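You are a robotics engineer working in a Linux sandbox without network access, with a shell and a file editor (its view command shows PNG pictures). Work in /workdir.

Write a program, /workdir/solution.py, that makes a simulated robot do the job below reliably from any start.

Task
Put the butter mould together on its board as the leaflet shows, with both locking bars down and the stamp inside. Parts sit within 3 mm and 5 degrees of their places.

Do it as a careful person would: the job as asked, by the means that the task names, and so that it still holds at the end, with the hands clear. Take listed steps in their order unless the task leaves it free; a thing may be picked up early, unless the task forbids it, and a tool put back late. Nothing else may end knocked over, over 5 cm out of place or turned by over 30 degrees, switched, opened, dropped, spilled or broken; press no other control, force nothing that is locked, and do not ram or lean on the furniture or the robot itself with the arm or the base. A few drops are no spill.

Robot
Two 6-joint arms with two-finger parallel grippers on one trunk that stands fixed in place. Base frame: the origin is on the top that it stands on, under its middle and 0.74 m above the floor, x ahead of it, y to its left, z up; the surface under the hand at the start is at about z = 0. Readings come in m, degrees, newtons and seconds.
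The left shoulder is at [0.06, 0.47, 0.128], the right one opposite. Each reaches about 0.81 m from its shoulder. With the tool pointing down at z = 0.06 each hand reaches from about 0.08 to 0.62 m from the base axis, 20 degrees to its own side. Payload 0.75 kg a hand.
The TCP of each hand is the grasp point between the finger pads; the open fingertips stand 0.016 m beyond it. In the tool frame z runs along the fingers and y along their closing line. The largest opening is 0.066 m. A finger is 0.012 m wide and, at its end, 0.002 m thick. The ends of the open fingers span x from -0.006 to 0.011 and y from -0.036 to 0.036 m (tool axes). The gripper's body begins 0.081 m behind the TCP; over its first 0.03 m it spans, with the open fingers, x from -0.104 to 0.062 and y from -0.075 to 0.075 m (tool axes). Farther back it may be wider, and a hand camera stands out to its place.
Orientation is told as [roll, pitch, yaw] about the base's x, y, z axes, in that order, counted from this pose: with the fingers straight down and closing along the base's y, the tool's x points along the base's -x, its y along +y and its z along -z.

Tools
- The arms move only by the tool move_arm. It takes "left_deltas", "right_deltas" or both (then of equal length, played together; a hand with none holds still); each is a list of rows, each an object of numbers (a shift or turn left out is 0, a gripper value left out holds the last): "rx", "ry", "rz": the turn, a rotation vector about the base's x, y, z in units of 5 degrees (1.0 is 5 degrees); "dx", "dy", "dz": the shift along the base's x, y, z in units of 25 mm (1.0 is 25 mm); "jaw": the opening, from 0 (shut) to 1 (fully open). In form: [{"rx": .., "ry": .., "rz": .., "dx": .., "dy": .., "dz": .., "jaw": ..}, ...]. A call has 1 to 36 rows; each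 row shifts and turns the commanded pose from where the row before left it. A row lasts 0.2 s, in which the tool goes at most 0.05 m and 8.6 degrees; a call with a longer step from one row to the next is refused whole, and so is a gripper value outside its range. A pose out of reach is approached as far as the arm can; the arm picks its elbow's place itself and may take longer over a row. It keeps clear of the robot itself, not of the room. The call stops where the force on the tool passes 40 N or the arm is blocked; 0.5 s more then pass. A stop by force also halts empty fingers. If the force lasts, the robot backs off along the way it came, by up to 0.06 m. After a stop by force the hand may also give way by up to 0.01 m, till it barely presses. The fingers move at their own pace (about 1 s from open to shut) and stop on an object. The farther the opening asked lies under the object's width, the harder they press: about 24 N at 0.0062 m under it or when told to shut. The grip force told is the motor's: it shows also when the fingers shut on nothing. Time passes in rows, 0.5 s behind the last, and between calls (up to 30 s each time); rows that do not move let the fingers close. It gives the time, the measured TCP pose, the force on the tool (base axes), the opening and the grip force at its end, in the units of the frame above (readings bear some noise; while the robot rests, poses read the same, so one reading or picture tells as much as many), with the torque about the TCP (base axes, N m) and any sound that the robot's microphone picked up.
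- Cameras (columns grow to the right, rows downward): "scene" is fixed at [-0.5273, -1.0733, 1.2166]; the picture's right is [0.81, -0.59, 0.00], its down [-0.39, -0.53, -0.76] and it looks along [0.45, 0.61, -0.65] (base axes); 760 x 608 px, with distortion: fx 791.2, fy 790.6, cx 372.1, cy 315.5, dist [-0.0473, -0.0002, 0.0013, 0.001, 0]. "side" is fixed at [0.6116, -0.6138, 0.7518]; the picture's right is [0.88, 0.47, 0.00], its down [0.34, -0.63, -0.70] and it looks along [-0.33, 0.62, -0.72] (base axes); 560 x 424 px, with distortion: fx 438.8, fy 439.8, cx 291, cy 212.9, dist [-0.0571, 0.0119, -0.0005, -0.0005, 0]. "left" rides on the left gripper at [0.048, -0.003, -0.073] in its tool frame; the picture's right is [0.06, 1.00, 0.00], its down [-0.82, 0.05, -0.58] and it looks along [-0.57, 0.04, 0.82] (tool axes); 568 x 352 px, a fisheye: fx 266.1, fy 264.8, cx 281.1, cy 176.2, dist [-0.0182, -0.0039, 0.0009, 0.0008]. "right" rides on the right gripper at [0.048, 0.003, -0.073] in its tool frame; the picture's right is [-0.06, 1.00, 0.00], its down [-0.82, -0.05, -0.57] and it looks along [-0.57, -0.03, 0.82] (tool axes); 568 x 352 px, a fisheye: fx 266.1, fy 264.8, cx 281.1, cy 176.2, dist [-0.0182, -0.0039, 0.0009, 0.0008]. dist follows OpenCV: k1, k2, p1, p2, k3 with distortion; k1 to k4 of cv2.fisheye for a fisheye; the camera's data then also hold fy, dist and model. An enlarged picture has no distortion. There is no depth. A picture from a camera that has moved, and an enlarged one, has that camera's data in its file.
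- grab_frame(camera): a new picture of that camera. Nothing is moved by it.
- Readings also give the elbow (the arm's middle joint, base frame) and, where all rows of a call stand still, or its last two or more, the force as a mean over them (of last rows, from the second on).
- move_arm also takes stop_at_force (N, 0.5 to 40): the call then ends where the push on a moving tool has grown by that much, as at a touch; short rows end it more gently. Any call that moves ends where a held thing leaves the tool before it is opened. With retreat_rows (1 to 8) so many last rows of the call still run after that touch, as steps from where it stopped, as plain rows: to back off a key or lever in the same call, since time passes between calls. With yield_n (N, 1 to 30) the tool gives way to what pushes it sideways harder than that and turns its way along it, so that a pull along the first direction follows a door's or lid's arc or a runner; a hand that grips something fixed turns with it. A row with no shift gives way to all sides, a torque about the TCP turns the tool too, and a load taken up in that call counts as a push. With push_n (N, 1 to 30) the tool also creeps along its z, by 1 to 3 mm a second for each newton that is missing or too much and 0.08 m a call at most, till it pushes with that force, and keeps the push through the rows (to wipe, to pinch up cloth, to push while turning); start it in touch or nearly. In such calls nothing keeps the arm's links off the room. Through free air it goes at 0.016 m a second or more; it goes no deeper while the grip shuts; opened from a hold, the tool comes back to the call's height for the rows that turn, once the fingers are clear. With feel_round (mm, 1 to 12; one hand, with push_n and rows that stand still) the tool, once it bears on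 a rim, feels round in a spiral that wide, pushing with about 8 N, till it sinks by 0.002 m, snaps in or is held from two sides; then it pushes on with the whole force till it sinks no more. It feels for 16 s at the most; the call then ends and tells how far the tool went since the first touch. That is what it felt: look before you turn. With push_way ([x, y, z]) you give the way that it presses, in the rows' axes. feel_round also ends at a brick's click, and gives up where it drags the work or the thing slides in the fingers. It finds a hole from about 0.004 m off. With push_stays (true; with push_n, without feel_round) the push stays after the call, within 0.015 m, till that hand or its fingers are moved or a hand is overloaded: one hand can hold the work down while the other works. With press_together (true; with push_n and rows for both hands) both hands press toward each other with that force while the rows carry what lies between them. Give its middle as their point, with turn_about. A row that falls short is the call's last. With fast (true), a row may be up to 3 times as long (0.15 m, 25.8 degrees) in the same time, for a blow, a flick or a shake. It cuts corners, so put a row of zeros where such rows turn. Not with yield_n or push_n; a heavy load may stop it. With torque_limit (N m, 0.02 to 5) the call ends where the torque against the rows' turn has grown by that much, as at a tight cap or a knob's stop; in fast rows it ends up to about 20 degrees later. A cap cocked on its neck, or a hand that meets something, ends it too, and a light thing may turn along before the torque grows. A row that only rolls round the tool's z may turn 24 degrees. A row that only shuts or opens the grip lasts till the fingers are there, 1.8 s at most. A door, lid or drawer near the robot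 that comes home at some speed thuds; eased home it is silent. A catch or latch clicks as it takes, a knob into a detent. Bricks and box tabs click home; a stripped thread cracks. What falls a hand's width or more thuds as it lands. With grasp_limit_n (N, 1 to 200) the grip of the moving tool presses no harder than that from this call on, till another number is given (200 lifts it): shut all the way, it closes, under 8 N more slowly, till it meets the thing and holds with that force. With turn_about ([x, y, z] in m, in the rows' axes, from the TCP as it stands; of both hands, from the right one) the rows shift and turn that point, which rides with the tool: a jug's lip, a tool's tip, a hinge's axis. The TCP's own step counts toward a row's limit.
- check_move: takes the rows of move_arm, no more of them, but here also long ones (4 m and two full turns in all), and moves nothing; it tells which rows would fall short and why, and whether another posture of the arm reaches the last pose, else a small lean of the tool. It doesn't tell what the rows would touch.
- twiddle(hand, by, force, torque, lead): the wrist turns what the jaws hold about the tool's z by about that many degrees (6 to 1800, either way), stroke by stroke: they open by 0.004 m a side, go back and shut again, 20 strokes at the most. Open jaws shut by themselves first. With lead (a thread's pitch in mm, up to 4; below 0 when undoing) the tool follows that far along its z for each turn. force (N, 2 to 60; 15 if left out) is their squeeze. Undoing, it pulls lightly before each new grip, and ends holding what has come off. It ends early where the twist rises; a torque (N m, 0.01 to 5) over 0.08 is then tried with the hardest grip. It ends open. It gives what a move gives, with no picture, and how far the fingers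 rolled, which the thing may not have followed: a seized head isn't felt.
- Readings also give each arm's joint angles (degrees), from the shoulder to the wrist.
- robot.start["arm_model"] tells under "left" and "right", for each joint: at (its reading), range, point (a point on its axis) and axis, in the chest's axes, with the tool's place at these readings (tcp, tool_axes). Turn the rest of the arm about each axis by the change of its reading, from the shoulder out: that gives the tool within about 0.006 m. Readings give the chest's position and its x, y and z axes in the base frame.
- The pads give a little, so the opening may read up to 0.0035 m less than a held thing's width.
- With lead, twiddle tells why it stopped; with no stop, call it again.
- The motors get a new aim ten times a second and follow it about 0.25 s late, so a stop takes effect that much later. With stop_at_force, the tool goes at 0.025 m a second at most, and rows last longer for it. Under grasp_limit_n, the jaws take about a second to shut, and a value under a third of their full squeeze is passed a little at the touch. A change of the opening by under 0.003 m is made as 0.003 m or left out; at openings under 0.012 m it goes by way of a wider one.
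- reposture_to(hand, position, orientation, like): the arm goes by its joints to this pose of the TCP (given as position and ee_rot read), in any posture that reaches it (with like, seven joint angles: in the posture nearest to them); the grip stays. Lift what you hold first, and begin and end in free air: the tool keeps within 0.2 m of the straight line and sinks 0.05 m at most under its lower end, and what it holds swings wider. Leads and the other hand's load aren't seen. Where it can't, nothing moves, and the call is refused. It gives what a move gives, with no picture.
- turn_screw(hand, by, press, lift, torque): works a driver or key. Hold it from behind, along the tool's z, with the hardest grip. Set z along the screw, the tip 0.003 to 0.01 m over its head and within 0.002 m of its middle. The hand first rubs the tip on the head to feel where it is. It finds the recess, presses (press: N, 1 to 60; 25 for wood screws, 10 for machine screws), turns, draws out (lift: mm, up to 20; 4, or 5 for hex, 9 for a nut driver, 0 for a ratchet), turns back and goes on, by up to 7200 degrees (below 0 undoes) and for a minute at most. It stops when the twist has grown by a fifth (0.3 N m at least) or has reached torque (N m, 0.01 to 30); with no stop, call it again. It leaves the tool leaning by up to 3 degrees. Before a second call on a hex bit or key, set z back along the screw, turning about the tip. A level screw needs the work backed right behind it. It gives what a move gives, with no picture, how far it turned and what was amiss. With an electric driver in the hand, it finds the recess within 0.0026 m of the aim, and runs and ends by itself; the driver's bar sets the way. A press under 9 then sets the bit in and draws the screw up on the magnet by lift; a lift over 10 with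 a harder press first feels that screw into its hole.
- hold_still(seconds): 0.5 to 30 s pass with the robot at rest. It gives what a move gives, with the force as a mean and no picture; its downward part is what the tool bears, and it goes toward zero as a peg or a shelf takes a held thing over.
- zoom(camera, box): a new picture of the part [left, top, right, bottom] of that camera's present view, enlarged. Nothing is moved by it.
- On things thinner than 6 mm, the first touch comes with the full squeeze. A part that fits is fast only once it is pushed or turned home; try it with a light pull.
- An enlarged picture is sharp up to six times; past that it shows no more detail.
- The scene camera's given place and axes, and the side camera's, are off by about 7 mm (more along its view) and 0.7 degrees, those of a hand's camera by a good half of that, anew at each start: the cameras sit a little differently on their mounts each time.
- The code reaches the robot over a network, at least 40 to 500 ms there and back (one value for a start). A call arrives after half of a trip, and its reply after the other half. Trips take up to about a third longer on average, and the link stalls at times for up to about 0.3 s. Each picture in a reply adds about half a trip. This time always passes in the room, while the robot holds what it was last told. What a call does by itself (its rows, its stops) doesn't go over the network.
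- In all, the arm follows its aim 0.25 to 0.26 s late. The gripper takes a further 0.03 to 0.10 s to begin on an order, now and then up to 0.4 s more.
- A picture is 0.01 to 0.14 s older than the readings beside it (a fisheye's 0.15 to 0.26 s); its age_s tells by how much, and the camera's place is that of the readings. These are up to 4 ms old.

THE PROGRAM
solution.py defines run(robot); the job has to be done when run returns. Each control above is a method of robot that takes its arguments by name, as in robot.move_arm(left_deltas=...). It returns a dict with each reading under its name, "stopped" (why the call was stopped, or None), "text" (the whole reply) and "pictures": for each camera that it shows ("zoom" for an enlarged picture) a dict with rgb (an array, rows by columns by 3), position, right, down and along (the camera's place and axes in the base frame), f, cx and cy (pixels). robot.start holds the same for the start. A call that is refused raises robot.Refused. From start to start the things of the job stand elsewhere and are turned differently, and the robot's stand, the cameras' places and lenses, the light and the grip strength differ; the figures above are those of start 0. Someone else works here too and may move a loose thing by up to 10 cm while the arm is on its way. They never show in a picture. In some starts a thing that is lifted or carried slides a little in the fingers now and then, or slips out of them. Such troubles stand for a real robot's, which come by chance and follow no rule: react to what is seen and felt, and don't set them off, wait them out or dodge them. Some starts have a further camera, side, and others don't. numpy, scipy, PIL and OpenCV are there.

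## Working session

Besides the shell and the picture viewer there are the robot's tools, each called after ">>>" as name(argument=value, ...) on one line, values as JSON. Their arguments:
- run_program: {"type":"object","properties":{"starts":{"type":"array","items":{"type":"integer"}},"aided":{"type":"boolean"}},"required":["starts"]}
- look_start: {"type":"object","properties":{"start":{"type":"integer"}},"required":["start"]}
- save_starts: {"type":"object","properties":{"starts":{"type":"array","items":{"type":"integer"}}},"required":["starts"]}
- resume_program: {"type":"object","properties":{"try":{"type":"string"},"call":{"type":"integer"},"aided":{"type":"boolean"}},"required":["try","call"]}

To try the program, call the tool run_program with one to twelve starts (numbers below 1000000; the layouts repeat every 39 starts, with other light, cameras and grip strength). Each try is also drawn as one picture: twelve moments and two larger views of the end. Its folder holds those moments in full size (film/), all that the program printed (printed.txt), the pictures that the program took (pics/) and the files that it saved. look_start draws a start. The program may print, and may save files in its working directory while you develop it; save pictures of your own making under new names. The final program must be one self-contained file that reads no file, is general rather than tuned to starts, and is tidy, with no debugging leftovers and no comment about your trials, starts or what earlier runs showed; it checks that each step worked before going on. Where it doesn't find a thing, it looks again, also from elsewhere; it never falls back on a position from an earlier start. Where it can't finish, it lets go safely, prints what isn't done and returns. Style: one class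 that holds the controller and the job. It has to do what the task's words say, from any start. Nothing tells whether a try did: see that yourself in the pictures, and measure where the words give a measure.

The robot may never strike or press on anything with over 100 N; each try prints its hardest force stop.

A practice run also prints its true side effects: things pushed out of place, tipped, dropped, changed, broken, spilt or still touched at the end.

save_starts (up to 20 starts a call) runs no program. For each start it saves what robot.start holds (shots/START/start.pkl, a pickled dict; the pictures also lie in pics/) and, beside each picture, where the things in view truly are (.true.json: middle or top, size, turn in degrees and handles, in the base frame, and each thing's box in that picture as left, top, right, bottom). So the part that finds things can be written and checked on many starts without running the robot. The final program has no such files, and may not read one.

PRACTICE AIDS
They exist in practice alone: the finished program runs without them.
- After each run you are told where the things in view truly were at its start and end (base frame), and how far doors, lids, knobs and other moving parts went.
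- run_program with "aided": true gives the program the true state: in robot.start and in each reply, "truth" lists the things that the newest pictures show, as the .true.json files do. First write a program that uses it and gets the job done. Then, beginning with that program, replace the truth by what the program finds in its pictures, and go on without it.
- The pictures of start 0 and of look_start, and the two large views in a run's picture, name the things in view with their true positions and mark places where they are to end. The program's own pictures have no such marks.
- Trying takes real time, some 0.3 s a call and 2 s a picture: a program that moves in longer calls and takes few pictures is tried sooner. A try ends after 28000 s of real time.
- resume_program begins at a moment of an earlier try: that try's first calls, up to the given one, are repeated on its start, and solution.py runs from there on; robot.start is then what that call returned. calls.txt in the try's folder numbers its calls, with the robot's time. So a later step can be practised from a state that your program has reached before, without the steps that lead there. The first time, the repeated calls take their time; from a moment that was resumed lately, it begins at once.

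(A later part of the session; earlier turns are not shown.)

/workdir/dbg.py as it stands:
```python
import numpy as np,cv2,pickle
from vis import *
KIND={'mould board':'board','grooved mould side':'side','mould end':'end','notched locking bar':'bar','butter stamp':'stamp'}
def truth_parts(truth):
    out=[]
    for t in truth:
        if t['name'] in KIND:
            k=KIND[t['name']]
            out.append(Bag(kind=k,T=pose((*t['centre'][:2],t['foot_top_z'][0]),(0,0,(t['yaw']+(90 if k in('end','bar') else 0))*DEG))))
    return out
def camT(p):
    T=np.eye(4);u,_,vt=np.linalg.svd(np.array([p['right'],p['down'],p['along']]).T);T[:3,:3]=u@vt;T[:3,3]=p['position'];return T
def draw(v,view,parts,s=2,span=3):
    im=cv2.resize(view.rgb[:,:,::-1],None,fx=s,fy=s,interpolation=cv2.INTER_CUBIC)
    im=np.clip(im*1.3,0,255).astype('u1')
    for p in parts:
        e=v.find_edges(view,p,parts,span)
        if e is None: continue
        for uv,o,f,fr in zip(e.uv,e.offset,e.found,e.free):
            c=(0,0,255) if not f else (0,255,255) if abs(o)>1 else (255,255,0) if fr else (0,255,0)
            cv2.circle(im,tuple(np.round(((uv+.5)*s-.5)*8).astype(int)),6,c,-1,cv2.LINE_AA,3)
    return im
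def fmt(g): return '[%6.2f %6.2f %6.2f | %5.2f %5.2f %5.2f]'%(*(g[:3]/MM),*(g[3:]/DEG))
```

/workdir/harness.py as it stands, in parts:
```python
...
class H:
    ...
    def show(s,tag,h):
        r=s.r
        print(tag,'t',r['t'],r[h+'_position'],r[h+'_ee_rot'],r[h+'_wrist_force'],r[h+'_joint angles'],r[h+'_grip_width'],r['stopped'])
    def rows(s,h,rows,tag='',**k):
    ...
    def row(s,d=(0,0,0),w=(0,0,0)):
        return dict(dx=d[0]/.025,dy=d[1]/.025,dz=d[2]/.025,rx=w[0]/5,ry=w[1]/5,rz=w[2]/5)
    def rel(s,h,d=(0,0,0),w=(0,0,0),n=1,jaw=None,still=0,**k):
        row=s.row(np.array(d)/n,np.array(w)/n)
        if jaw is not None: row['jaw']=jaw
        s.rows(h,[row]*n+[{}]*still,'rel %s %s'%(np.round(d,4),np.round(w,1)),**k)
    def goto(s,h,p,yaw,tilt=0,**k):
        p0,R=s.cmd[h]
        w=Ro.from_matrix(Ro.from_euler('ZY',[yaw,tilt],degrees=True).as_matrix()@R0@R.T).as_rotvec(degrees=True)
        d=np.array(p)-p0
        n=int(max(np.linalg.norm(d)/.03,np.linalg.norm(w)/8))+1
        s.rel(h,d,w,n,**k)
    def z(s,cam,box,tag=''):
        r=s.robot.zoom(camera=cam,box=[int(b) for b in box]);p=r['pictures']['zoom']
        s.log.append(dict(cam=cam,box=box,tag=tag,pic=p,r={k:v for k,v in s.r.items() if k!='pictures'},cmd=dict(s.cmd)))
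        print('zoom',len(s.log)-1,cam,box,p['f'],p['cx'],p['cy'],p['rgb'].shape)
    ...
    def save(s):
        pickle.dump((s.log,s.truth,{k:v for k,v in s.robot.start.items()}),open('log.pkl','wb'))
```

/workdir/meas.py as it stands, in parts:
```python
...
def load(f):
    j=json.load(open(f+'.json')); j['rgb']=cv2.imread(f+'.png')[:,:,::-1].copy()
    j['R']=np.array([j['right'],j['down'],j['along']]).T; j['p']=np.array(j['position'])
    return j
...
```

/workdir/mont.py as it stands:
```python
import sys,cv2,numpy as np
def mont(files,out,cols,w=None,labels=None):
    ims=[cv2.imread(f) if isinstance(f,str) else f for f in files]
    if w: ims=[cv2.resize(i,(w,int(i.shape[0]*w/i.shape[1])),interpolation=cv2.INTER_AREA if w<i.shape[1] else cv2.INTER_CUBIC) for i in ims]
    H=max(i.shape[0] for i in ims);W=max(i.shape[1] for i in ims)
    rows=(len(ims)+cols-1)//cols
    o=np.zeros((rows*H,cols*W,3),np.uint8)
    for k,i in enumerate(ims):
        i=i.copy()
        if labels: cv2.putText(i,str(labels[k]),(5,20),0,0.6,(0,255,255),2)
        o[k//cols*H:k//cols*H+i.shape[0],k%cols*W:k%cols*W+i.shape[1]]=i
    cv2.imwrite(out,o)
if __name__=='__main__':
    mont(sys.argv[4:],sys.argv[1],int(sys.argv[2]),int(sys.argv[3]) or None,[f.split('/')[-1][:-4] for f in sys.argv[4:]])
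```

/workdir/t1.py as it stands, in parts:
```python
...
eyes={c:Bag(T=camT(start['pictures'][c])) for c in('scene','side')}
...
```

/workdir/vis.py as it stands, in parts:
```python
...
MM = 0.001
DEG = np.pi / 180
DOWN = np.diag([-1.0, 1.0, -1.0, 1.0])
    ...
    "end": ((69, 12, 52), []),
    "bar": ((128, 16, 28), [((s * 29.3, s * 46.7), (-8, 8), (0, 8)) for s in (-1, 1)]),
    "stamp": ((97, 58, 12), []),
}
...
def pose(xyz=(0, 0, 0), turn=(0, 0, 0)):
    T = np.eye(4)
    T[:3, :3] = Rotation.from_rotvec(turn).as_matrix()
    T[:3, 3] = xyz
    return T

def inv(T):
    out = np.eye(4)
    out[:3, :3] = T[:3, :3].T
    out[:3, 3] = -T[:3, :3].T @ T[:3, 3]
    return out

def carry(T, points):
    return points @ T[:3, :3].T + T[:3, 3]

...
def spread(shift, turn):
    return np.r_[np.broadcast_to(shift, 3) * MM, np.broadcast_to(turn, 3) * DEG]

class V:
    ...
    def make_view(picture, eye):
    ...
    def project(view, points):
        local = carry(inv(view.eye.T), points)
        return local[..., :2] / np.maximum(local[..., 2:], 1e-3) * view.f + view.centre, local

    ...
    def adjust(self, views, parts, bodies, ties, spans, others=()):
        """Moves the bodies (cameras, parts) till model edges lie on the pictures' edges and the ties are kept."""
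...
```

View /workdir/m.png

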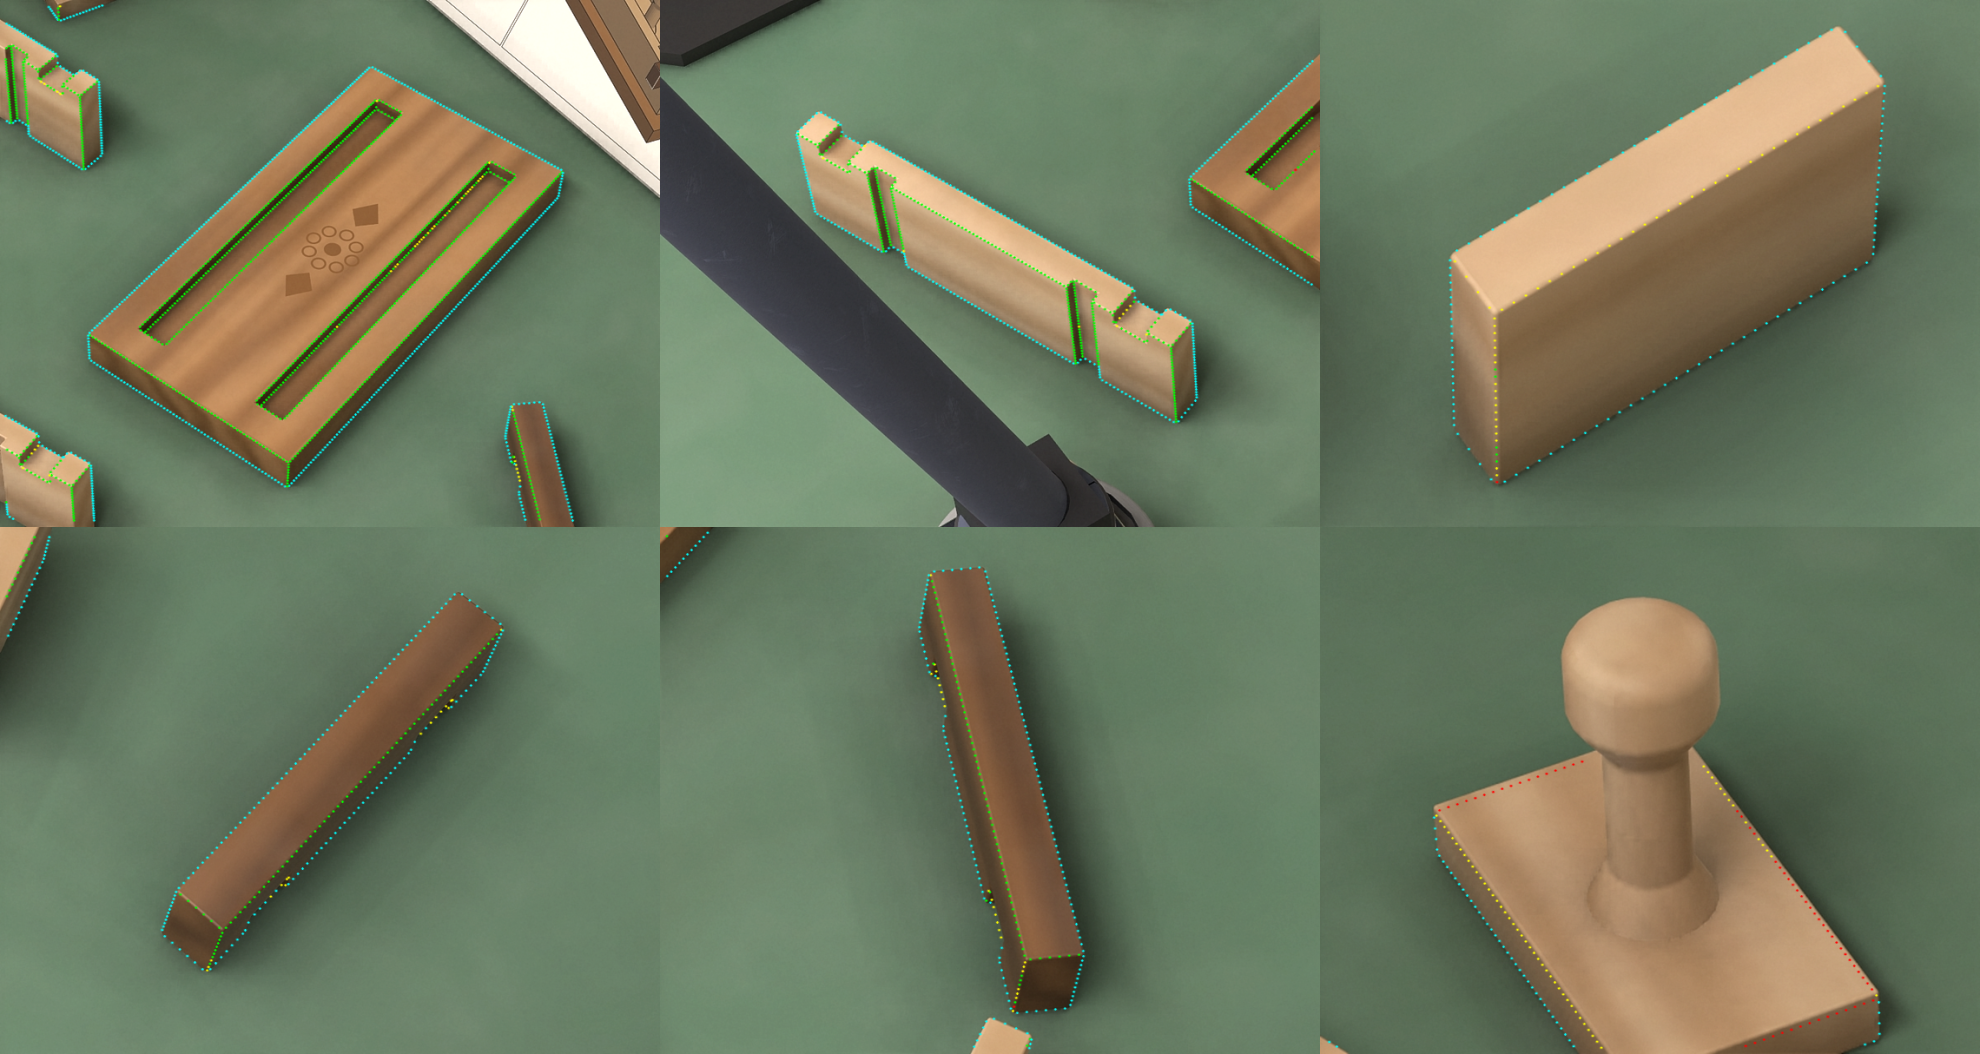

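```bash
cd /workdir; sed -i 's/(97, 58, 12)/(97, 58, 14)/; s/(-8, 8), (0, 8))/(-8, 8), (0, 10))/; s/29\.3/29.4/g; s/46\.7/46.6/g; s/74\.3/74.4/; s/91\.7/91.6/; s/105\.7/105.6/g' vis.py; python3 t1.py | tail -10 | cut -c1-600; cat > t2.py <<'E'
from dbg import *
from mont import mont
L,truth,start=pickle.load(open('runs/006_start31/log.pkl','rb'))
v=V(); parts,eyes=pickle.load(open('fit31.pkl','rb'))
ims=[]
def rp(r,h): 
    T=np.eye(4);T[:3,:3]=Rotation.from_euler('xyz',r[h+'_ee_rot'],degrees=True).as_matrix();T=T@DOWN;T[:3,3]=r[h+'_position'];return T
MOUNT={h:inv(rp(start,h))@camT(start['pictures'][h]) for h in('left','right')}
print(np.round(MOUNT['left'],4),np.round(MOUNT['right'],4))
for i,l in enumerate(L):
    if l['cam'] in('left','right') and l['tag']!='jaw':
        T0=camT(l['pic']);eye=Bag(T=T0.copy());view=v.make_view(l['pic'],eye)
        if l['box'][0]>0: eye.T=last.copy()
        k=view.f/132
        v.adjust([view],parts,[eye],[(eye,None,T0,spread(15,5))],[16,16,12,10,8,5,4,3,2] if k<1.1 else [4,3,2])
        last=eye.T
        A=T0@inv(MOUNT[l['cam']]);B=eye.T@inv(MOUNT[l['cam']])
        print(i,l['cam'],int(view.f),'tcp err world',fmt(np.r_[B[:3,3]-A[:3,3],Rotation.from_matrix(B[:3,:3]@A[:3,:3].T).as_rotvec()]),'sd',fmt(np.sqrt(np.diag(v.cov))))
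        if i in(1,11,25,30): ims.append(draw(v,view,parts,1.5))
# knob
view=v.make_view(L[49]['pic'],eyes['scene']);st=parts[-1];im=view.rgb[:,:,::-1].copy()
for r,z in[(13,14),(9,22),(9,56),(16,63),(16,77),(12,82),(1,84)]:
    a=np.linspace(0,7,80);uv=v.project(view,carry(st.T,np.c_[r*np.cos(a),r*np.sin(a),z+0*a]*MM))[0]
    for p in uv: cv2.circle(im,tuple(p.astype(int)),1,(255,0,0),-1)
ims.append(im)
view=v.make_view(L[51]['pic'],eyes['scene'])
im=view.rgb[:,:,::-1].copy();T=pose((.586,.094,0),(0,0,1*DEG))
for P in([-.0965,.21,0],[-.0965,-.21,0],[.0965,-.21,0],[.0965,-.21,.265],[.0965,.21,.265],[.03,.21,.265],[.03,-.21,.265],[.06,.21,.265],[.06,-.21,.265]):
    cv2.circle(im,tuple(v.project(view,carry(T,np.array(P)))[0].astype(int)),3,(0,0,255),-1)
ims.append(im)
mont(ims,'m.png',3,660)
E
python3 t2.py
```

```text
board
x[0, -65, 22]:0.06  x[0, -29, 22]:0.00  x[0, 47, 22]:0.04  x[0, 65, 0]:0.00  y[125, 0, 0]:-0.08  y[-125, 0, 22]:0.03  y[106, -38, 22]:-0.13  y[106, 38, 22]:-0.03  z[-125, 65, 11]:-0.05  z[125, -65, 11]:0.02
side
x[-83, -8, 52]:0.09  x[83, -8, 52]:0.05  x[-98, -8, 60]:0.06  x[0, -8, 60]:0.07  x[98, -8, 60]:0.04  x[-56, 3, 0]:0.04  x[56, 3, 0]:0.03  x[-84, 8, 0]:0.01  x[0, 8, 0]:0.01  x[84, 8, 0]:-0.03  y[-105, 0, 0]:-0.05  y[-49, 6, 0]:-0.06  y[63, 6, 0]:-0.09  y[-92, 0, 60]:0.07  y[-63, 6, 60]:0.06  y[49, 6, 60]:0.09  y[74, 0, 60]:0.11  y[105, 0, 60]:0.09  z[-105, -8, 30]:0.01  z[-92, 8, 56]:-0.19  z[-74, -8, 56]:0.00  z[-63, 8, 30]:0.04  z[49, 8, 30]:-0.02  z[74, 8, 56]:0.06  z[92, -8, 56]:-0.02  z[105, 8, 30]:0.00
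end
x[0, -6, 0]:0.02  x[0, 6, 52]:0.05  y[-34, 0, 0]:0.01  y[34, 0, 52]:0.06  z[-34, 6, 26]:0.01  z[34, -6, 26]:-0.00
bar
x[0, -8, 28]:-0.04  x[-55, 8, 0]:-0.07  x[0, 8, 0]:-0.01  x[55, 8, 0]:-0.03  x[-38, 8, 10]:-0.05  x[38, 8, 10]:-0.02  y[-64, 0, 0]:-0.10  y[64, 0, 0]:-0.04  y[-64, 0, 28]:-0.02  y[64, 0, 28]:-0.00  z[-64, -8, 14]:-0.08  z[-64, 8, 14]:-0.02  z[-47, 8, 5]:-0.12  z[-29, 8, 5]:-0.01  z[29, 8, 5]:0.01  z[47, 8, 5]:-0.01  z[64, -8, 14]:-0.03  z[64, 8, 14]:-0.08
stamp
x[0, -29, 0]:-0.07  x[0, 29, 14]:0.01  y[48, 0, 0]:-0.13  y[-48, 0, 14]:0.03  z[-48, -29, 7]:-0.06  z[48, 29, 7]:-0.10
[[ 5.900e-02 -8.169e-01 -5.738e-01  4.840e-02]
 [ 9.983e-01  4.820e-02  3.400e-02 -3.200e-03]
 [-1.000e-04 -5.748e-01  8.183e-01 -7.380e-02]
 [ 0.000e+00  0.000e+00  0.000e+00  1.000e+00]] [[-6.080e-02 -8.162e-01 -5.746e-01  4.710e-02]
 [ 9.982e-01 -4.940e-02 -3.540e-02  3.000e-03]
 [ 5.000e-04 -5.757e-01  8.177e-01 -7.280e-02]
 [ 0.000e+00  0.000e+00  0.000e+00  1.000e+00]]
0 left 132 tcp err world [  1.74  -7.58   4.93 |  1.57 -1.04  0.73] sd [  0.14   0.23   0.17 |  0.07  0.02  0.02]
1 left 265 tcp err world [  1.53  -7.81   4.95 |  1.58 -1.06  0.75] sd [  0.15   0.18   0.11 |  0.05  0.03  0.02]
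2 left 316 tcp err world [  1.69  -7.88   4.88 |  1.58 -1.02  0.76] sd [  0.18   0.21   0.11 |  0.05  0.04  0.03]
3 left 375 tcp err world [  1.68  -7.77   5.00 |  1.55 -0.99  0.75] sd [  0.28   0.38   0.20 |  0.08  0.06  0.04]
4 left 559 tcp err world [  1.21  -8.37   5.07 |  1.70 -1.01  0.75] sd [  0.85   0.64   0.37 |  0.13  0.18  0.12]
7 left 132 tcp err world [  1.42  -7.84   5.55 |  1.51 -1.00  0.57] sd [  0.15   0.19   0.15 |  0.06  0.03  0.02]
8 left 316 tcp err world [  1.45  -8.09   5.04 |  1.51 -0.92  0.59] sd [  0.18   0.23   0.11 |  0.06  0.04  0.03]
10 left 132 tcp err world [  7.81  -6.95   5.12 |  1.28 -1.22  0.59] sd [  0.17   0.16   0.12 |  0.04  0.03  0.03]
11 left 316 tcp err world [  8.18  -7.17   4.97 |  1.27 -1.10  0.61] sd [  0.34   0.25   0.11 |  0.06  0.07  0.04]
13 left 132 tcp err world [ 11.72  -1.40   5.56 |  1.33 -1.59  0.62] sd [  0.15   0.16   0.09 |  0.03  0.03  0.02]
14 left 316 tcp err world [ 12.02  -1.54   5.51 |  1.34 -1.55  0.57] sd [  0.26   0.17   0.06 |  0.04  0.05  0.03]
16 left 132 tcp err world [ -4.27  -3.89   4.97 |  1.86 -1.09  0.58] sd [  0.10   0.13   0.10 |  0.04  0.02  0.01]
17 left 316 tcp err world [ -4.33  -4.00   4.90 |  1.87 -1.02  0.54] sd [  0.20   0.21   0.10 |  0.06  0.04  0.03]
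19 left 132 tcp err world [ -5.02   2.61   5.25 |  2.07 -1.27  0.55] sd [  0.21   0.14   0.11 |  0.03  0.04  0.03]
20 left 316 tcp err world [ -4.61   2.62   5.23 |  2.14 -1.06  0.52] sd [  0.40   0.24   0.08 |  0.07  0.08  0.04]
22 left 132 tcp err world [  2.68  -6.25   5.49 |  1.64 -0.79  0.38] sd [  0.16   0.24   0.12 |  0.06  0.03  0.02]
23 left 316 tcp err world [  2.41  -6.34   5.43 |  1.59 -0.77  0.35] sd [  0.17   0.16   0.08 |  0.04  0.04  0.02]
24 left 132 tcp err world [ 12.76   0.07   5.90 |  1.97 -0.61  0.38] sd [  0.17   0.40   0.19 |  0.13  0.04  0.05]
25 left 316 tcp err world [ 12.77   0.61   6.25 |  1.66 -0.67  0.48] sd [  0.20   0.46   0.12 |  0.13  0.06  0.04]
29 right 132 tcp err world [  2.16  -3.04  -3.74 | -0.77  0.27 -0.82] sd [  0.12   0.15   0.13 |  0.05  0.03  0.03]
30 right 316 tcp err world [  2.25  -3.23  -3.56 | -0.74  0.38 -0.79] sd [  0.26   0.25   0.15 |  0.10  0.07  0.05]
31 right 132 tcp err world [ -0.86  -2.14  -2.72 | -0.44  0.97 -0.75] sd [  0.20   0.12   0.25 |  0.02  0.04  0.03]
32 right 316 tcp err world [ -1.35  -2.45  -2.87 | -0.41  0.89 -0.93] sd [  0.96   0.42   0.36 |  0.13  0.27  0.07]
33 right 132 tcp err world [  3.22  -3.70  -3.73 | -1.02  0.02 -0.77] sd [  0.15   0.20   0.19 |  0.06  0.03  0.03]
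34 right 316 tcp err world [  3.09  -4.65  -3.28 | -0.65  0.12 -0.78] sd [  0.51   0.57   0.18 |  0.15  0.13  0.09]
```

View /workdir/m.png

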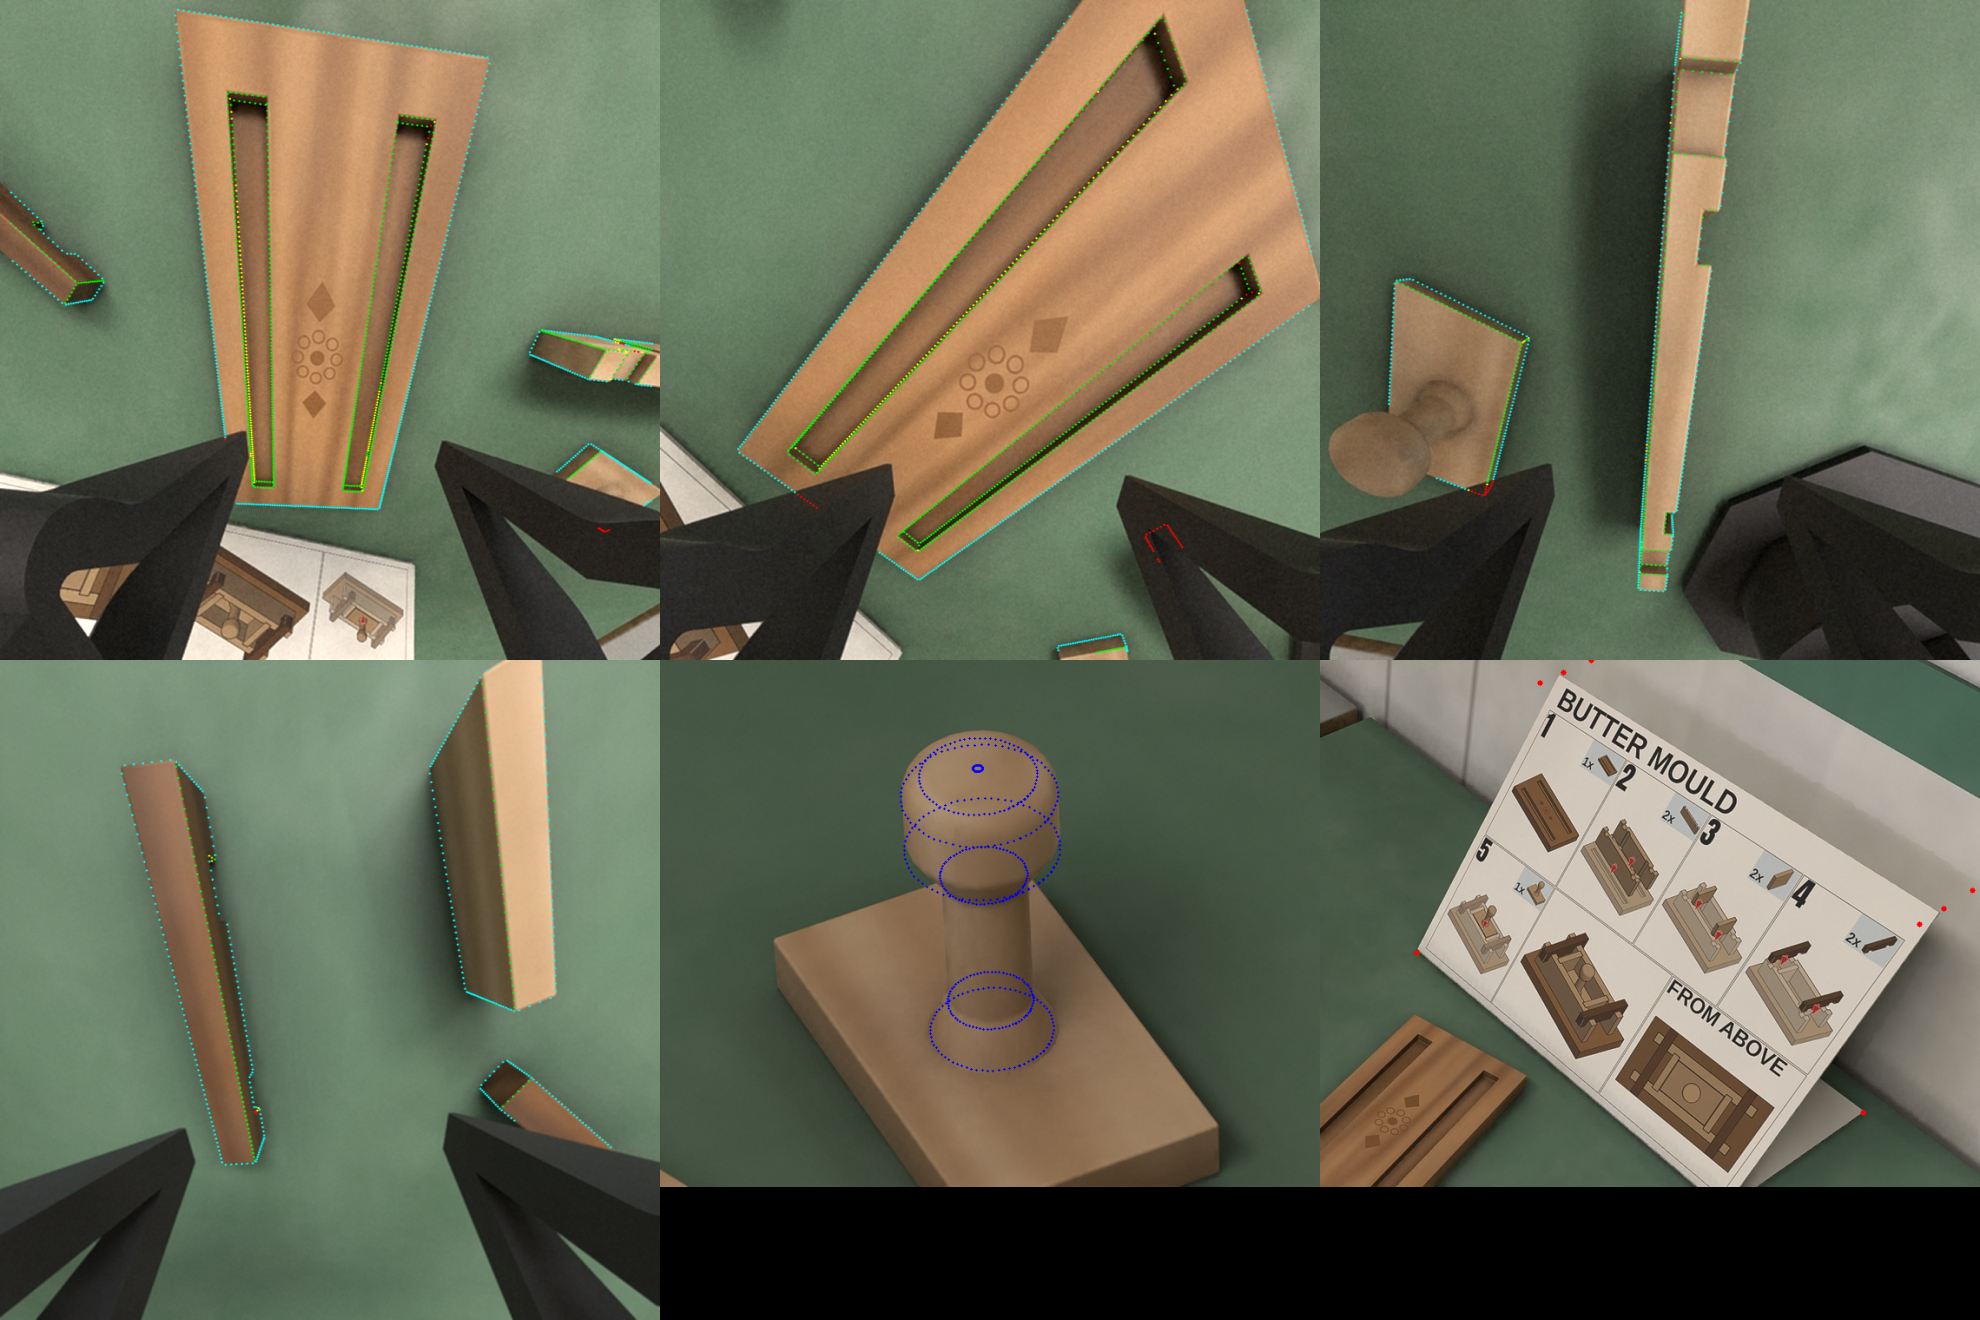

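```bash
cd /workdir; cat >> harness.py <<'E'
    def jac(s,h):
        m=s.robot.start['arm_model'][h]; q=np.radians(np.array(s.r[h+'_joint angles'])-m['at'])
        R=np.eye(3);t=np.zeros(3);A=[];P=[]
        for i in(0,1,3,4,5,6):
            a=np.array(m['axis'][i]);p=np.array(m['point'][i]);A.append(R@a);P.append(R@p+t)
            Q=Ro.from_rotvec(a*q[i]).as_matrix(); t=t+R@(p-Q@p); R=R@Q
        tcp=R@m['tcp']+t;A=np.array(A)
        return np.c_[np.cross(A,tcp-np.array(P)),A].T
    def tw(s,v): return s.row(v[:3],np.degrees(v[3:]))
E
sed -i 's/^        print(tag,/        open("out.txt","a").write(" ".join(map(str,(tag,/; s/r\[h+._grip_width.\],r\[.stopped.\])$/r[h+"_grip_width"],r["stopped"],"\\n"))))/; /print(.zoom./d' harness.py
cat harness.py > solution.py; cat >> solution.py <<'E'
def run(robot):
    s=H(robot)
    try: go(s)
    finally: s.save()
def go(s):
    h='left';box=[100,0,468,176]
    s.goto('right',[.3,-.4,.2],0)
    s.goto(h,[.281,.04,.16],-81)
    s.goto(h,[.281,.04,.09],-81,still=2)
    s.z(h,[0,0,568,352],'wide')
    rng=np.random.default_rng(0)
    J=s.jac(h); dq=np.linalg.solve(J,[0,0,-1,0,0,0]); sg=np.where(np.abs(dq)>.3,np.sign(dq),1)
    print(dq,sg)
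    off=np.zeros(6)
    for mode in 'ABCD':
      for i in range(14):
        new=np.r_[rng.uniform(-1,1,3)*.001,np.radians(rng.uniform(-.3,.3,3))]*(i>3)
        d=new-off;off=new
        if mode=='A':
            b=J@(sg*np.radians(1.2))
            rows=[s.tw(d-b),{},{}]+[s.tw(b*k) for k in(.4,.3,.15,.1,.05)]+[{}]*2
        if mode=='B':
            b=J@(sg*np.radians(1.2))
            rows=[s.tw(d-b),{},s.tw(b)]+[{}]*3
        if mode=='C':
            b=J@(sg*np.radians(1.0)); amp=np.r_[0,np.linspace(1,0,12)*(-1)**np.arange(12)]
            rows=[s.tw(d)]+[s.tw(b*k) for k in np.diff(amp)]+[{}]*2
        if mode=='D':
            rows=[s.tw(d)]+[{}]*2
        s.rows(h,rows,mode); s.z(h,box,mode)
    for i in range(10):
        s.rel(h,(0,0,-.002),still=1); s.z(h,box,'E')
E
```

```text
(no output)
```

>>> run_program(starts=[0], aided=true)

```text
start 0: the program ran to its end; ended at 156 s after 136 calls; force stops 0; side effects: none; picture: runs/007_start0/film.png
truly, at the start (base frame, m): mould board middle [0.281, 0.003, 0.011], turned -81.0 degrees; grooved mould side middle [0.234, 0.324, 0.03], turned 56.0 degrees; mould end middle [0.151, -0.191, 0.026], turned -87.0 degrees; notched locking bar middle [0.222, -0.381, 0.014], turned 51.0 degrees; grooved mould side middle [0.34, 0.3, 0.03], turned 87.0 degrees; mould end middle [0.284, -0.203, 0.026], turned -119.0 degrees; notched locking bar middle [0.402, -0.209, 0.014], turned -163.0 degrees; butter stamp middle [0.501, 0.357, 0.042], turned 171.0 degrees; mould leaflet middle [0.602, 0.041, 0.133], turned -85.0 degrees
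truly, at the end (base frame, m): mould board middle [0.281, 0.003, 0.011], turned -81.0 degrees; grooved mould side middle [0.234, 0.324, 0.03], turned 56.0 degrees; mould end middle [0.151, -0.191, 0.026], turned -87.0 degrees; notched locking bar middle [0.222, -0.381, 0.014], turned 51.0 degrees; grooved mould side middle [0.34, 0.3, 0.03], turned 87.0 degrees; mould end middle [0.284, -0.203, 0.026], turned -119.0 degrees; notched locking bar middle [0.402, -0.209, 0.014], turned -163.0 degrees; butter stamp middle [0.501, 0.357, 0.042], turned 171.0 degrees; mould leaflet middle [0.602, 0.041, 0.133], turned -85.0 degrees
[ 2.58038990e-06  8.37847717e-01  2.02792532e+00  1.46117597e-02
 -2.86498366e+00 -6.65699434e-02] [ 1.  1.  1.  1. -1.  1.]
```

```bash
cd /workdir; cat > t3.py <<'E'
from dbg import *
import sys,glob
d=sorted(glob.glob('runs/*'))[-1] if len(sys.argv)<2 else sys.argv[1]
L,truth,start=pickle.load(open(d+'/log.pkl','rb'))
v=V(); parts=[p for p in truth_parts(truth) if p.kind=='board']
def rp(r,h): 
    T=np.eye(4);T[:3,:3]=Rotation.from_euler('xyz',r[h+'_ee_rot'],degrees=True).as_matrix();T=T@DOWN;T[:3,3]=r[h+'_position'];return T
h=L[0]['cam'];M=inv(rp(start,h))@camT(start['pictures'][h])
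C=np.eye(4);D={}
def dif(A,B): return np.r_[B[:3,3]-A[:3,3],Rotation.from_matrix(B[:3,:3]@A[:3,:3].T).as_rotvec()]
for i,l in enumerate(L):
    T0=camT(l['pic']);eye=Bag(T=C@T0);view=v.make_view(l['pic'],eye)
    v.adjust([view],parts,[eye],[(eye,None,T0,spread(15,5))],[16,16,12,10,8,5,4,3,2] if i==0 else [10,6,4,3,2])
    C=eye.T@inv(T0)
    A=T0@inv(M);B=eye.T@inv(M);K=np.eye(4);K[:3,3],K[:3,:3]=l['cmd'][h]
    D.setdefault(l['tag'],[]).append(np.r_[dif(K,A),dif(A,B),dif(K,B),dif(rp(l['r'],h),A)])
    if l['tag'] in 'AE':print(l['tag'],'read-cmd',fmt(dif(K,A)),'true-read',fmt(dif(A,B)),l['r'][h+'_joint angles'])
for k,x in D.items():
    x=np.array(x)[1:]
    if len(x): print(k,'sd read-cmd',fmt(x.std(0)[:6]),'true-read',fmt(x.std(0)[6:12]),'true-cmd',fmt(x.std(0)[12:18]),'\n  mean read-cmd',fmt(x.mean(0)[:6]),'true-read',fmt(x.mean(0)[6:12]),'creep',fmt(x.std(0)[18:]))
E
python3 t3.py
```

```text
A read-cmd [  0.25   1.83  -2.08 |  0.12  1.21 -0.19] true-read [  2.42  -0.69  -4.93 |  2.15 -1.94  0.13] [62.1, 28.2, 0.0, 76.6, 1.0, 75.9, -19.3]
A read-cmd [  1.39   2.69   1.69 | -0.07  1.11 -0.17] true-read [  2.44  -0.61  -5.12 |  2.14 -1.97  0.15] [62.0, 27.8, 0.0, 76.5, 1.0, 76.1, -19.4]
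A read-cmd [  0.43   2.37   1.45 |  0.00  1.02 -0.28] true-read [  2.27  -0.69  -4.88 |  2.14 -1.97  0.16] [62.2, 27.8, 0.0, 76.6, 0.9, 76.1, -19.3]
A read-cmd [  0.23   3.06   0.87 | -0.11  1.46 -0.07] true-read [  2.39  -0.75  -4.79 |  2.15 -1.95  0.16] [62.0, 27.8, 0.0, 76.7, 1.4, 76.1, -19.4]
A read-cmd [  2.00   2.43   5.29 | -0.36  1.02 -0.18] true-read [  2.49  -0.84  -4.81 |  2.14 -1.94  0.20] [61.9, 27.8, 0.0, 75.6, 1.0, 77.1, -19.4]
A read-cmd [  0.99   3.13   2.88 | -0.17  1.20 -0.16] true-read [  2.49  -0.58  -4.65 |  2.16 -1.99  0.17] [61.9, 27.8, 0.0, 76.4, 1.1, 76.4, -19.6]
A read-cmd [  0.62   1.90   2.56 | -0.13  1.02 -0.14] true-read [  2.55  -0.67  -5.07 |  2.13 -1.95  0.17] [62.0, 27.6, 0.0, 76.6, 1.0, 76.2, -19.4]
A read-cmd [  1.22   2.80   4.38 | -0.33  0.90 -0.20] true-read [  2.79  -0.96  -4.98 |  2.16 -1.97  0.17] [62.1, 27.7, 0.0, 76.2, 0.7, 76.4, -19.2]
A read-cmd [ -0.01   1.93   1.02 | -0.13  1.44  0.05] true-read [  2.55  -0.51  -4.98 |  2.18 -1.94  0.14] [61.9, 27.7, 0.0, 76.7, 1.6, 76.1, -19.7]
A read-cmd [  1.21   2.92   4.21 | -0.37  1.16  0.03] true-read [  2.87  -0.81  -5.00 |  2.15 -1.94  0.18] [62.0, 27.7, 0.0, 76.2, 1.0, 76.4, -19.4]
A read-cmd [ -0.25   4.12   1.66 |  0.06  1.23 -0.33] true-read [  2.56  -0.81  -5.03 |  2.14 -1.99  0.16] [62.2, 27.7, 0.0, 76.9, 0.9, 76.1, -19.3]
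A read-cmd [ -0.51   3.78  -0.76 |  0.09  1.52 -0.05] true-read [  2.73  -1.05  -5.00 |  2.11 -1.97  0.14] [61.9, 27.6, 0.0, 77.5, 1.5, 75.6, -19.2]
A read-cmd [  0.13   4.57   1.38 |  0.13  1.53 -0.04] true-read [  2.42  -0.83  -4.87 |  2.16 -1.94  0.14] [61.8, 27.5, 0.0, 77.0, 1.4, 76.3, -19.2]
A read-cmd [  0.15   2.72   4.02 | -0.39  1.20  0.00] true-read [  2.47  -0.81  -5.14 |  2.14 -1.95  0.17] [61.9, 27.5, 0.0, 76.5, 1.3, 76.3, -19.2]
E read-cmd [ -2.66   5.01  -1.99 |  0.34  1.63 -0.12] true-read [  2.52  -0.71  -5.00 |  2.15 -1.96  0.09] [62.1, 27.7, 0.0, 77.8, 1.2, 75.3, -19.1]
E read-cmd [ -2.08   3.93  -0.13 |  0.05  1.49 -0.12] true-read [  2.52  -0.68  -5.01 |  2.14 -1.96  0.10] [62.1, 27.7, 0.0, 77.8, 1.2, 74.9, -19.1]
E read-cmd [ -1.58   3.58   1.05 | -0.15  1.35 -0.11] true-read [  2.32  -0.95  -4.79 |  2.14 -1.93  0.08] [62.1, 27.8, 0.0, 77.9, 1.2, 74.5, -19.1]
E read-cmd [ -1.58   3.66   1.87 | -0.17  1.34 -0.11] true-read [  2.19  -0.81  -4.95 |  2.13 -1.95  0.08] [62.1, 27.8, 0.0, 78.1, 1.2, 74.3, -19.1]
E read-cmd [ -2.09   4.16   1.37 | -0.17  1.35 -0.11] true-read [  2.37  -0.78  -4.72 |  2.13 -1.94  0.07] [62.1, 27.8, 0.0, 78.5, 1.2, 73.8, -19.1]
E read-cmd [ -2.39   4.48   2.36 | -0.16  1.35 -0.11] true-read [  2.50  -0.85  -4.84 |  2.12 -1.94  0.06] [62.1, 27.8, 0.0, 78.8, 1.2, 73.6, -19.1]
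E read-cmd [ -1.93   3.91   4.25 | -0.36  1.23 -0.10] true-read [  2.40  -0.99  -5.02 |  2.13 -1.92  0.05] [62.1, 27.8, 0.0, 78.8, 1.2, 73.3, -19.1]
E read-cmd [ -1.99   3.76   3.79 | -0.41  1.20 -0.10] true-read [  2.41  -0.82  -4.98 |  2.13 -1.93  0.03] [62.1, 27.9, 0.0, 79.1, 1.2, 72.9, -19.1]
E read-cmd [ -2.01   4.29   4.27 | -0.38  1.22 -0.09] true-read [  2.19  -0.89  -4.97 |  2.13 -1.92  0.02] [62.1, 27.9, 0.0, 79.4, 1.2, 72.6, -19.1]
E read-cmd [ -1.90   3.90   4.66 | -0.37  1.21 -0.09] true-read [  2.25  -0.79  -4.76 |  2.14 -1.91  0.01] [62.1, 28.1, 0.0, 79.4, 1.2, 72.4, -19.1]
A sd read-cmd [  0.70   0.76   1.66 |  0.17  0.20  0.11] true-read [  0.16   0.14   0.13 |  0.02  0.02  0.02] true-cmd [  0.74   0.70   1.66 |  0.17  0.21  0.11] 
  mean read-cmd [  0.58   2.96   2.36 | -0.14  1.22 -0.12] true-read [  2.54  -0.76  -4.95 |  2.15 -1.96  0.16] creep [  0.16   0.20   0.16 |  0.03  0.03  0.03]
B sd read-cmd [  0.95   1.11   1.73 |  0.22  0.15  0.09] true-read [  0.09   0.10   0.12 |  0.01  0.02  0.02] true-cmd [  0.93   1.14   1.76 |  0.23  0.15  0.09] 
  mean read-cmd [  0.17   2.61   1.71 | -0.19  1.27 -0.17] true-read [  2.47  -0.75  -4.93 |  2.15 -1.95  0.15] creep [  0.13   0.16   0.17 |  0.03  0.02  0.03]
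C sd read-cmd [  1.35   1.17   1.76 |  0.22  0.15  0.10] true-read [  0.11   0.07   0.11 |  0.01  0.01  0.02] true-cmd [  1.40   1.20   1.80 |  0.22  0.15  0.10] 
  mean read-cmd [ -3.00   4.69  -4.74 |  0.52  1.77 -0.01] true-read [  2.50  -0.74  -4.94 |  2.15 -1.96  0.10] creep [  0.16   0.14   0.19 |  0.02  0.03  0.02]
D sd read-cmd [  0.47   0.66   0.65 |  0.17  0.10  0.17] true-read [  0.09   0.06   0.08 |  0.01  0.02  0.01] true-cmd [  0.44   0.65   0.65 |  0.16  0.11  0.17] 
  mean read-cmd [ -2.65   5.57  -3.64 |  0.41  1.66 -0.11] true-read [  2.49  -0.69  -5.01 |  2.15 -1.96  0.10] creep [  0.17   0.14   0.14 |  0.03  0.02  0.04]
E sd read-cmd [  0.24   0.28   1.60 |  0.14  0.09  0.01] true-read [  0.12   0.09   0.11 |  0.01  0.01  0.03] true-cmd [  0.19   0.30   1.59 |  0.14  0.08  0.02] 
  mean read-cmd [ -1.95   3.96   2.61 | -0.23  1.31 -0.10] true-read [  2.35  -0.84  -4.89 |  2.13 -1.93  0.06] creep [  0.13   0.16   0.12 |  0.03  0.01  0.01]
```

```bash
cd /workdir; cat harness.py > solution.py; cat >> solution.py <<'E'
def run(robot):
    s=H(robot)
    try: go(s)
    finally: s.save()
def go(s):
    h='left'
    s.goto('right',[.3,-.4,.2],0)
    s.goto(h,[.281,.04,.16],-81)
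    s.goto(h,[.281,.04,.09],-81,still=2)
    J=s.jac(h); s.log.append(J)
    for j in range(6):
        c=0
        for d in [1]*10+[-1]*20+[1]*16+[-6]:
            c+=d*.1
            s.rows(h,[s.tw(J[:,j]*np.radians(d*.1))],'')
            s.log.append((j,c,{k:v for k,v in s.r.items() if k!='pictures'}))
E
```

```text
(no output)
```

>>> run_program(starts=[0])

```text
start 0: the program ran to its end; ended at 235 s after 285 calls; force stops 0; side effects: none; picture: runs/008_start0/film.png
truly, at the start (base frame, m): mould board middle [0.281, 0.003, 0.011], turned -81.0 degrees; grooved mould side middle [0.234, 0.324, 0.03], turned 56.0 degrees; mould end middle [0.151, -0.191, 0.026], turned -87.0 degrees; notched locking bar middle [0.222, -0.381, 0.014], turned 51.0 degrees; grooved mould side middle [0.34, 0.3, 0.03], turned 87.0 degrees; mould end middle [0.284, -0.203, 0.026], turned -119.0 degrees; notched locking bar middle [0.402, -0.209, 0.014], turned -163.0 degrees; butter stamp middle [0.501, 0.357, 0.042], turned 171.0 degrees; mould leaflet middle [0.602, 0.041, 0.133], turned -85.0 degrees
truly, at the end (base frame, m): mould board middle [0.281, 0.003, 0.011], turned -81.0 degrees; grooved mould side middle [0.234, 0.324, 0.03], turned 56.0 degrees; mould end middle [0.151, -0.191, 0.026], turned -87.0 degrees; notched locking bar middle [0.222, -0.381, 0.014], turned 51.0 degrees; grooved mould side middle [0.34, 0.3, 0.03], turned 87.0 degrees; mould end middle [0.284, -0.203, 0.026], turned -119.0 degrees; notched locking bar middle [0.402, -0.209, 0.014], turned -163.0 degrees; butter stamp middle [0.501, 0.357, 0.042], turned 171.0 degrees; mould leaflet middle [0.602, 0.041, 0.133], turned -85.0 degrees
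```

```bash
cd /workdir; cat > t4.py <<'E'
from dbg import *
import sys,glob
d=sorted(glob.glob('runs/*'))[-1] if len(sys.argv)<2 else sys.argv[1]
L,truth,start=pickle.load(open(d+'/log.pkl','rb'))
J=L[0];L=L[1:];h='left'
def vec(r): return np.r_[r[h+'_position'],np.delete(r[h+'_joint angles'],2)*DEG]
A=np.r_[J[:3]/.05e-3,np.eye(6)/(.035*DEG)];W=np.r_[[1/.05e-3]*3,[1/(.035*DEG)]*6]
Q=np.array([np.linalg.lstsq(A,(vec(l[2])-vec(L[0][2]))*W,rcond=None)[0]/DEG for l in L])
im=np.full((800,1500,3),255,'u1');cols=[(0,0,255),(0,150,0),(255,0,0),(0,150,200),(200,0,200),(0,0,0)]
for j in range(6):
    idx=[i for i,l in enumerate(L) if l[0]==j];o=np.array([250+500*(j%3),200+400*(j//3)])
    for g in np.arange(-1,1.01,.5):
        cv2.line(im,tuple(o+[int(g*200),-190]),tuple(o+[int(g*200),190]),(220,220,220));cv2.line(im,tuple(o+[-200,int(g*180)]),tuple(o+[200,int(g*180)]),(220,220,220))
    for k in range(6):
        P=np.array([o+[L[i][1]*200,-(Q[i,k]-Q[idx[0],k])*180] for i in idx]).astype(int)
        cv2.polylines(im,[P],False,cols[k],2 if k==j else 1)
        if k==j:
            for p in P: cv2.circle(im,tuple(p),3,cols[k],-1)
cv2.imwrite('m.png',im)
E
python3 t4.py
```

```text
(no output)
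```

View /workdir/m.png

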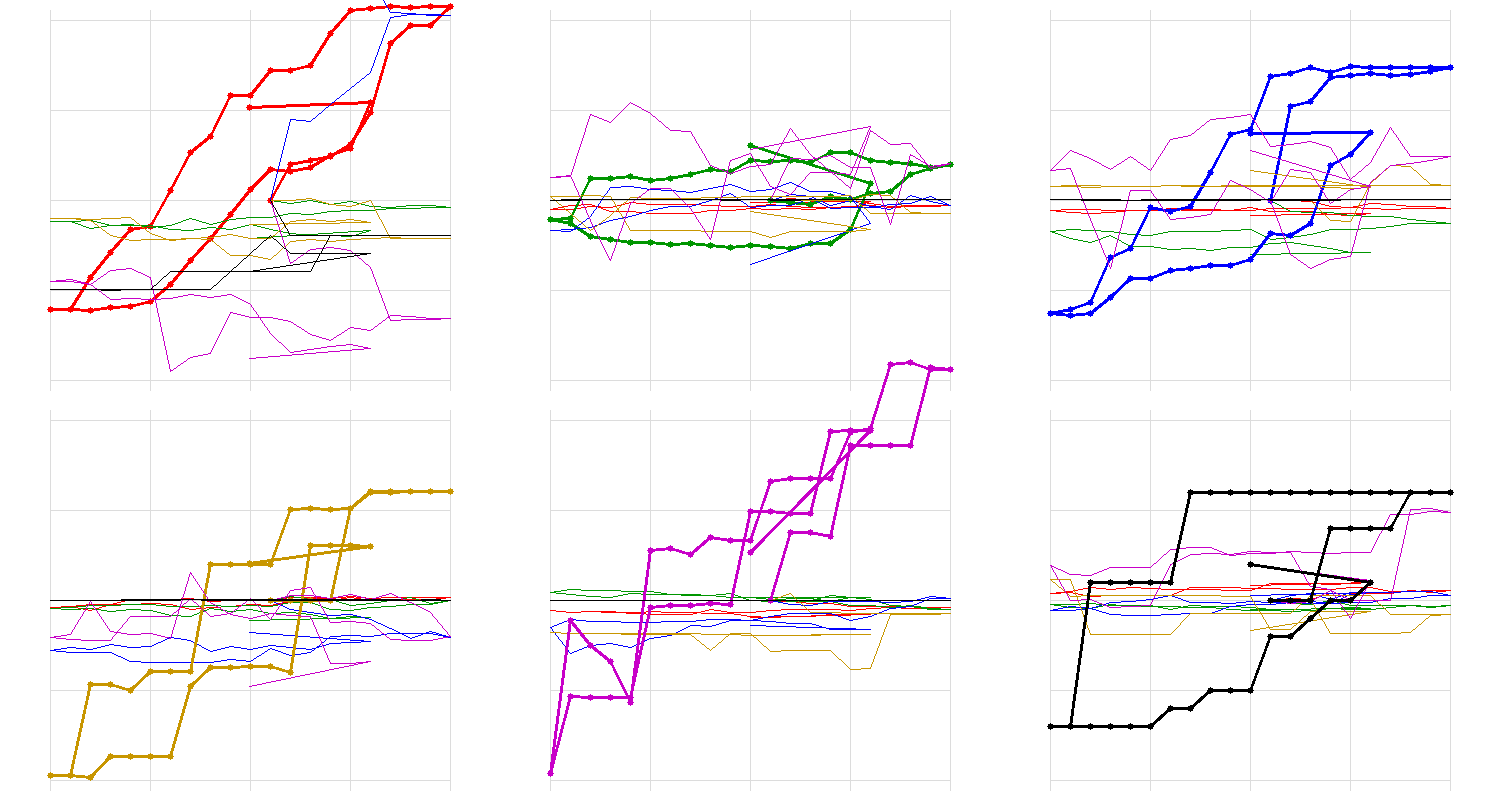

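```bash
cd /workdir; cat > t5.py <<'E'
from dbg import *
from mont import mont
L,truth,start=pickle.load(open('runs/006_start31/log.pkl','rb'))
g=lambda i:(255*(L[i]['pic']['rgb'][:,:,::-1]/255)**.5).astype('u1')
mont([g(i) for i in(26,27,28,3,32,31)],'m.png',3)
for i in(26,27,28,3,32,31):print(i,[L[i]['pic'][k] for k in('f','cx','cy')])
E
python3 t5.py
```

```text
26 [628.4, 271.9, 412.4]
27 [628.4, 271.9, 412.4]
28 [628.4, 271.9, 412.4]
3 [375.2, 273.6, 439.7]
32 [316.1, 276.5, 460.1]
31 [132.4, 283.8, 283.8]
```

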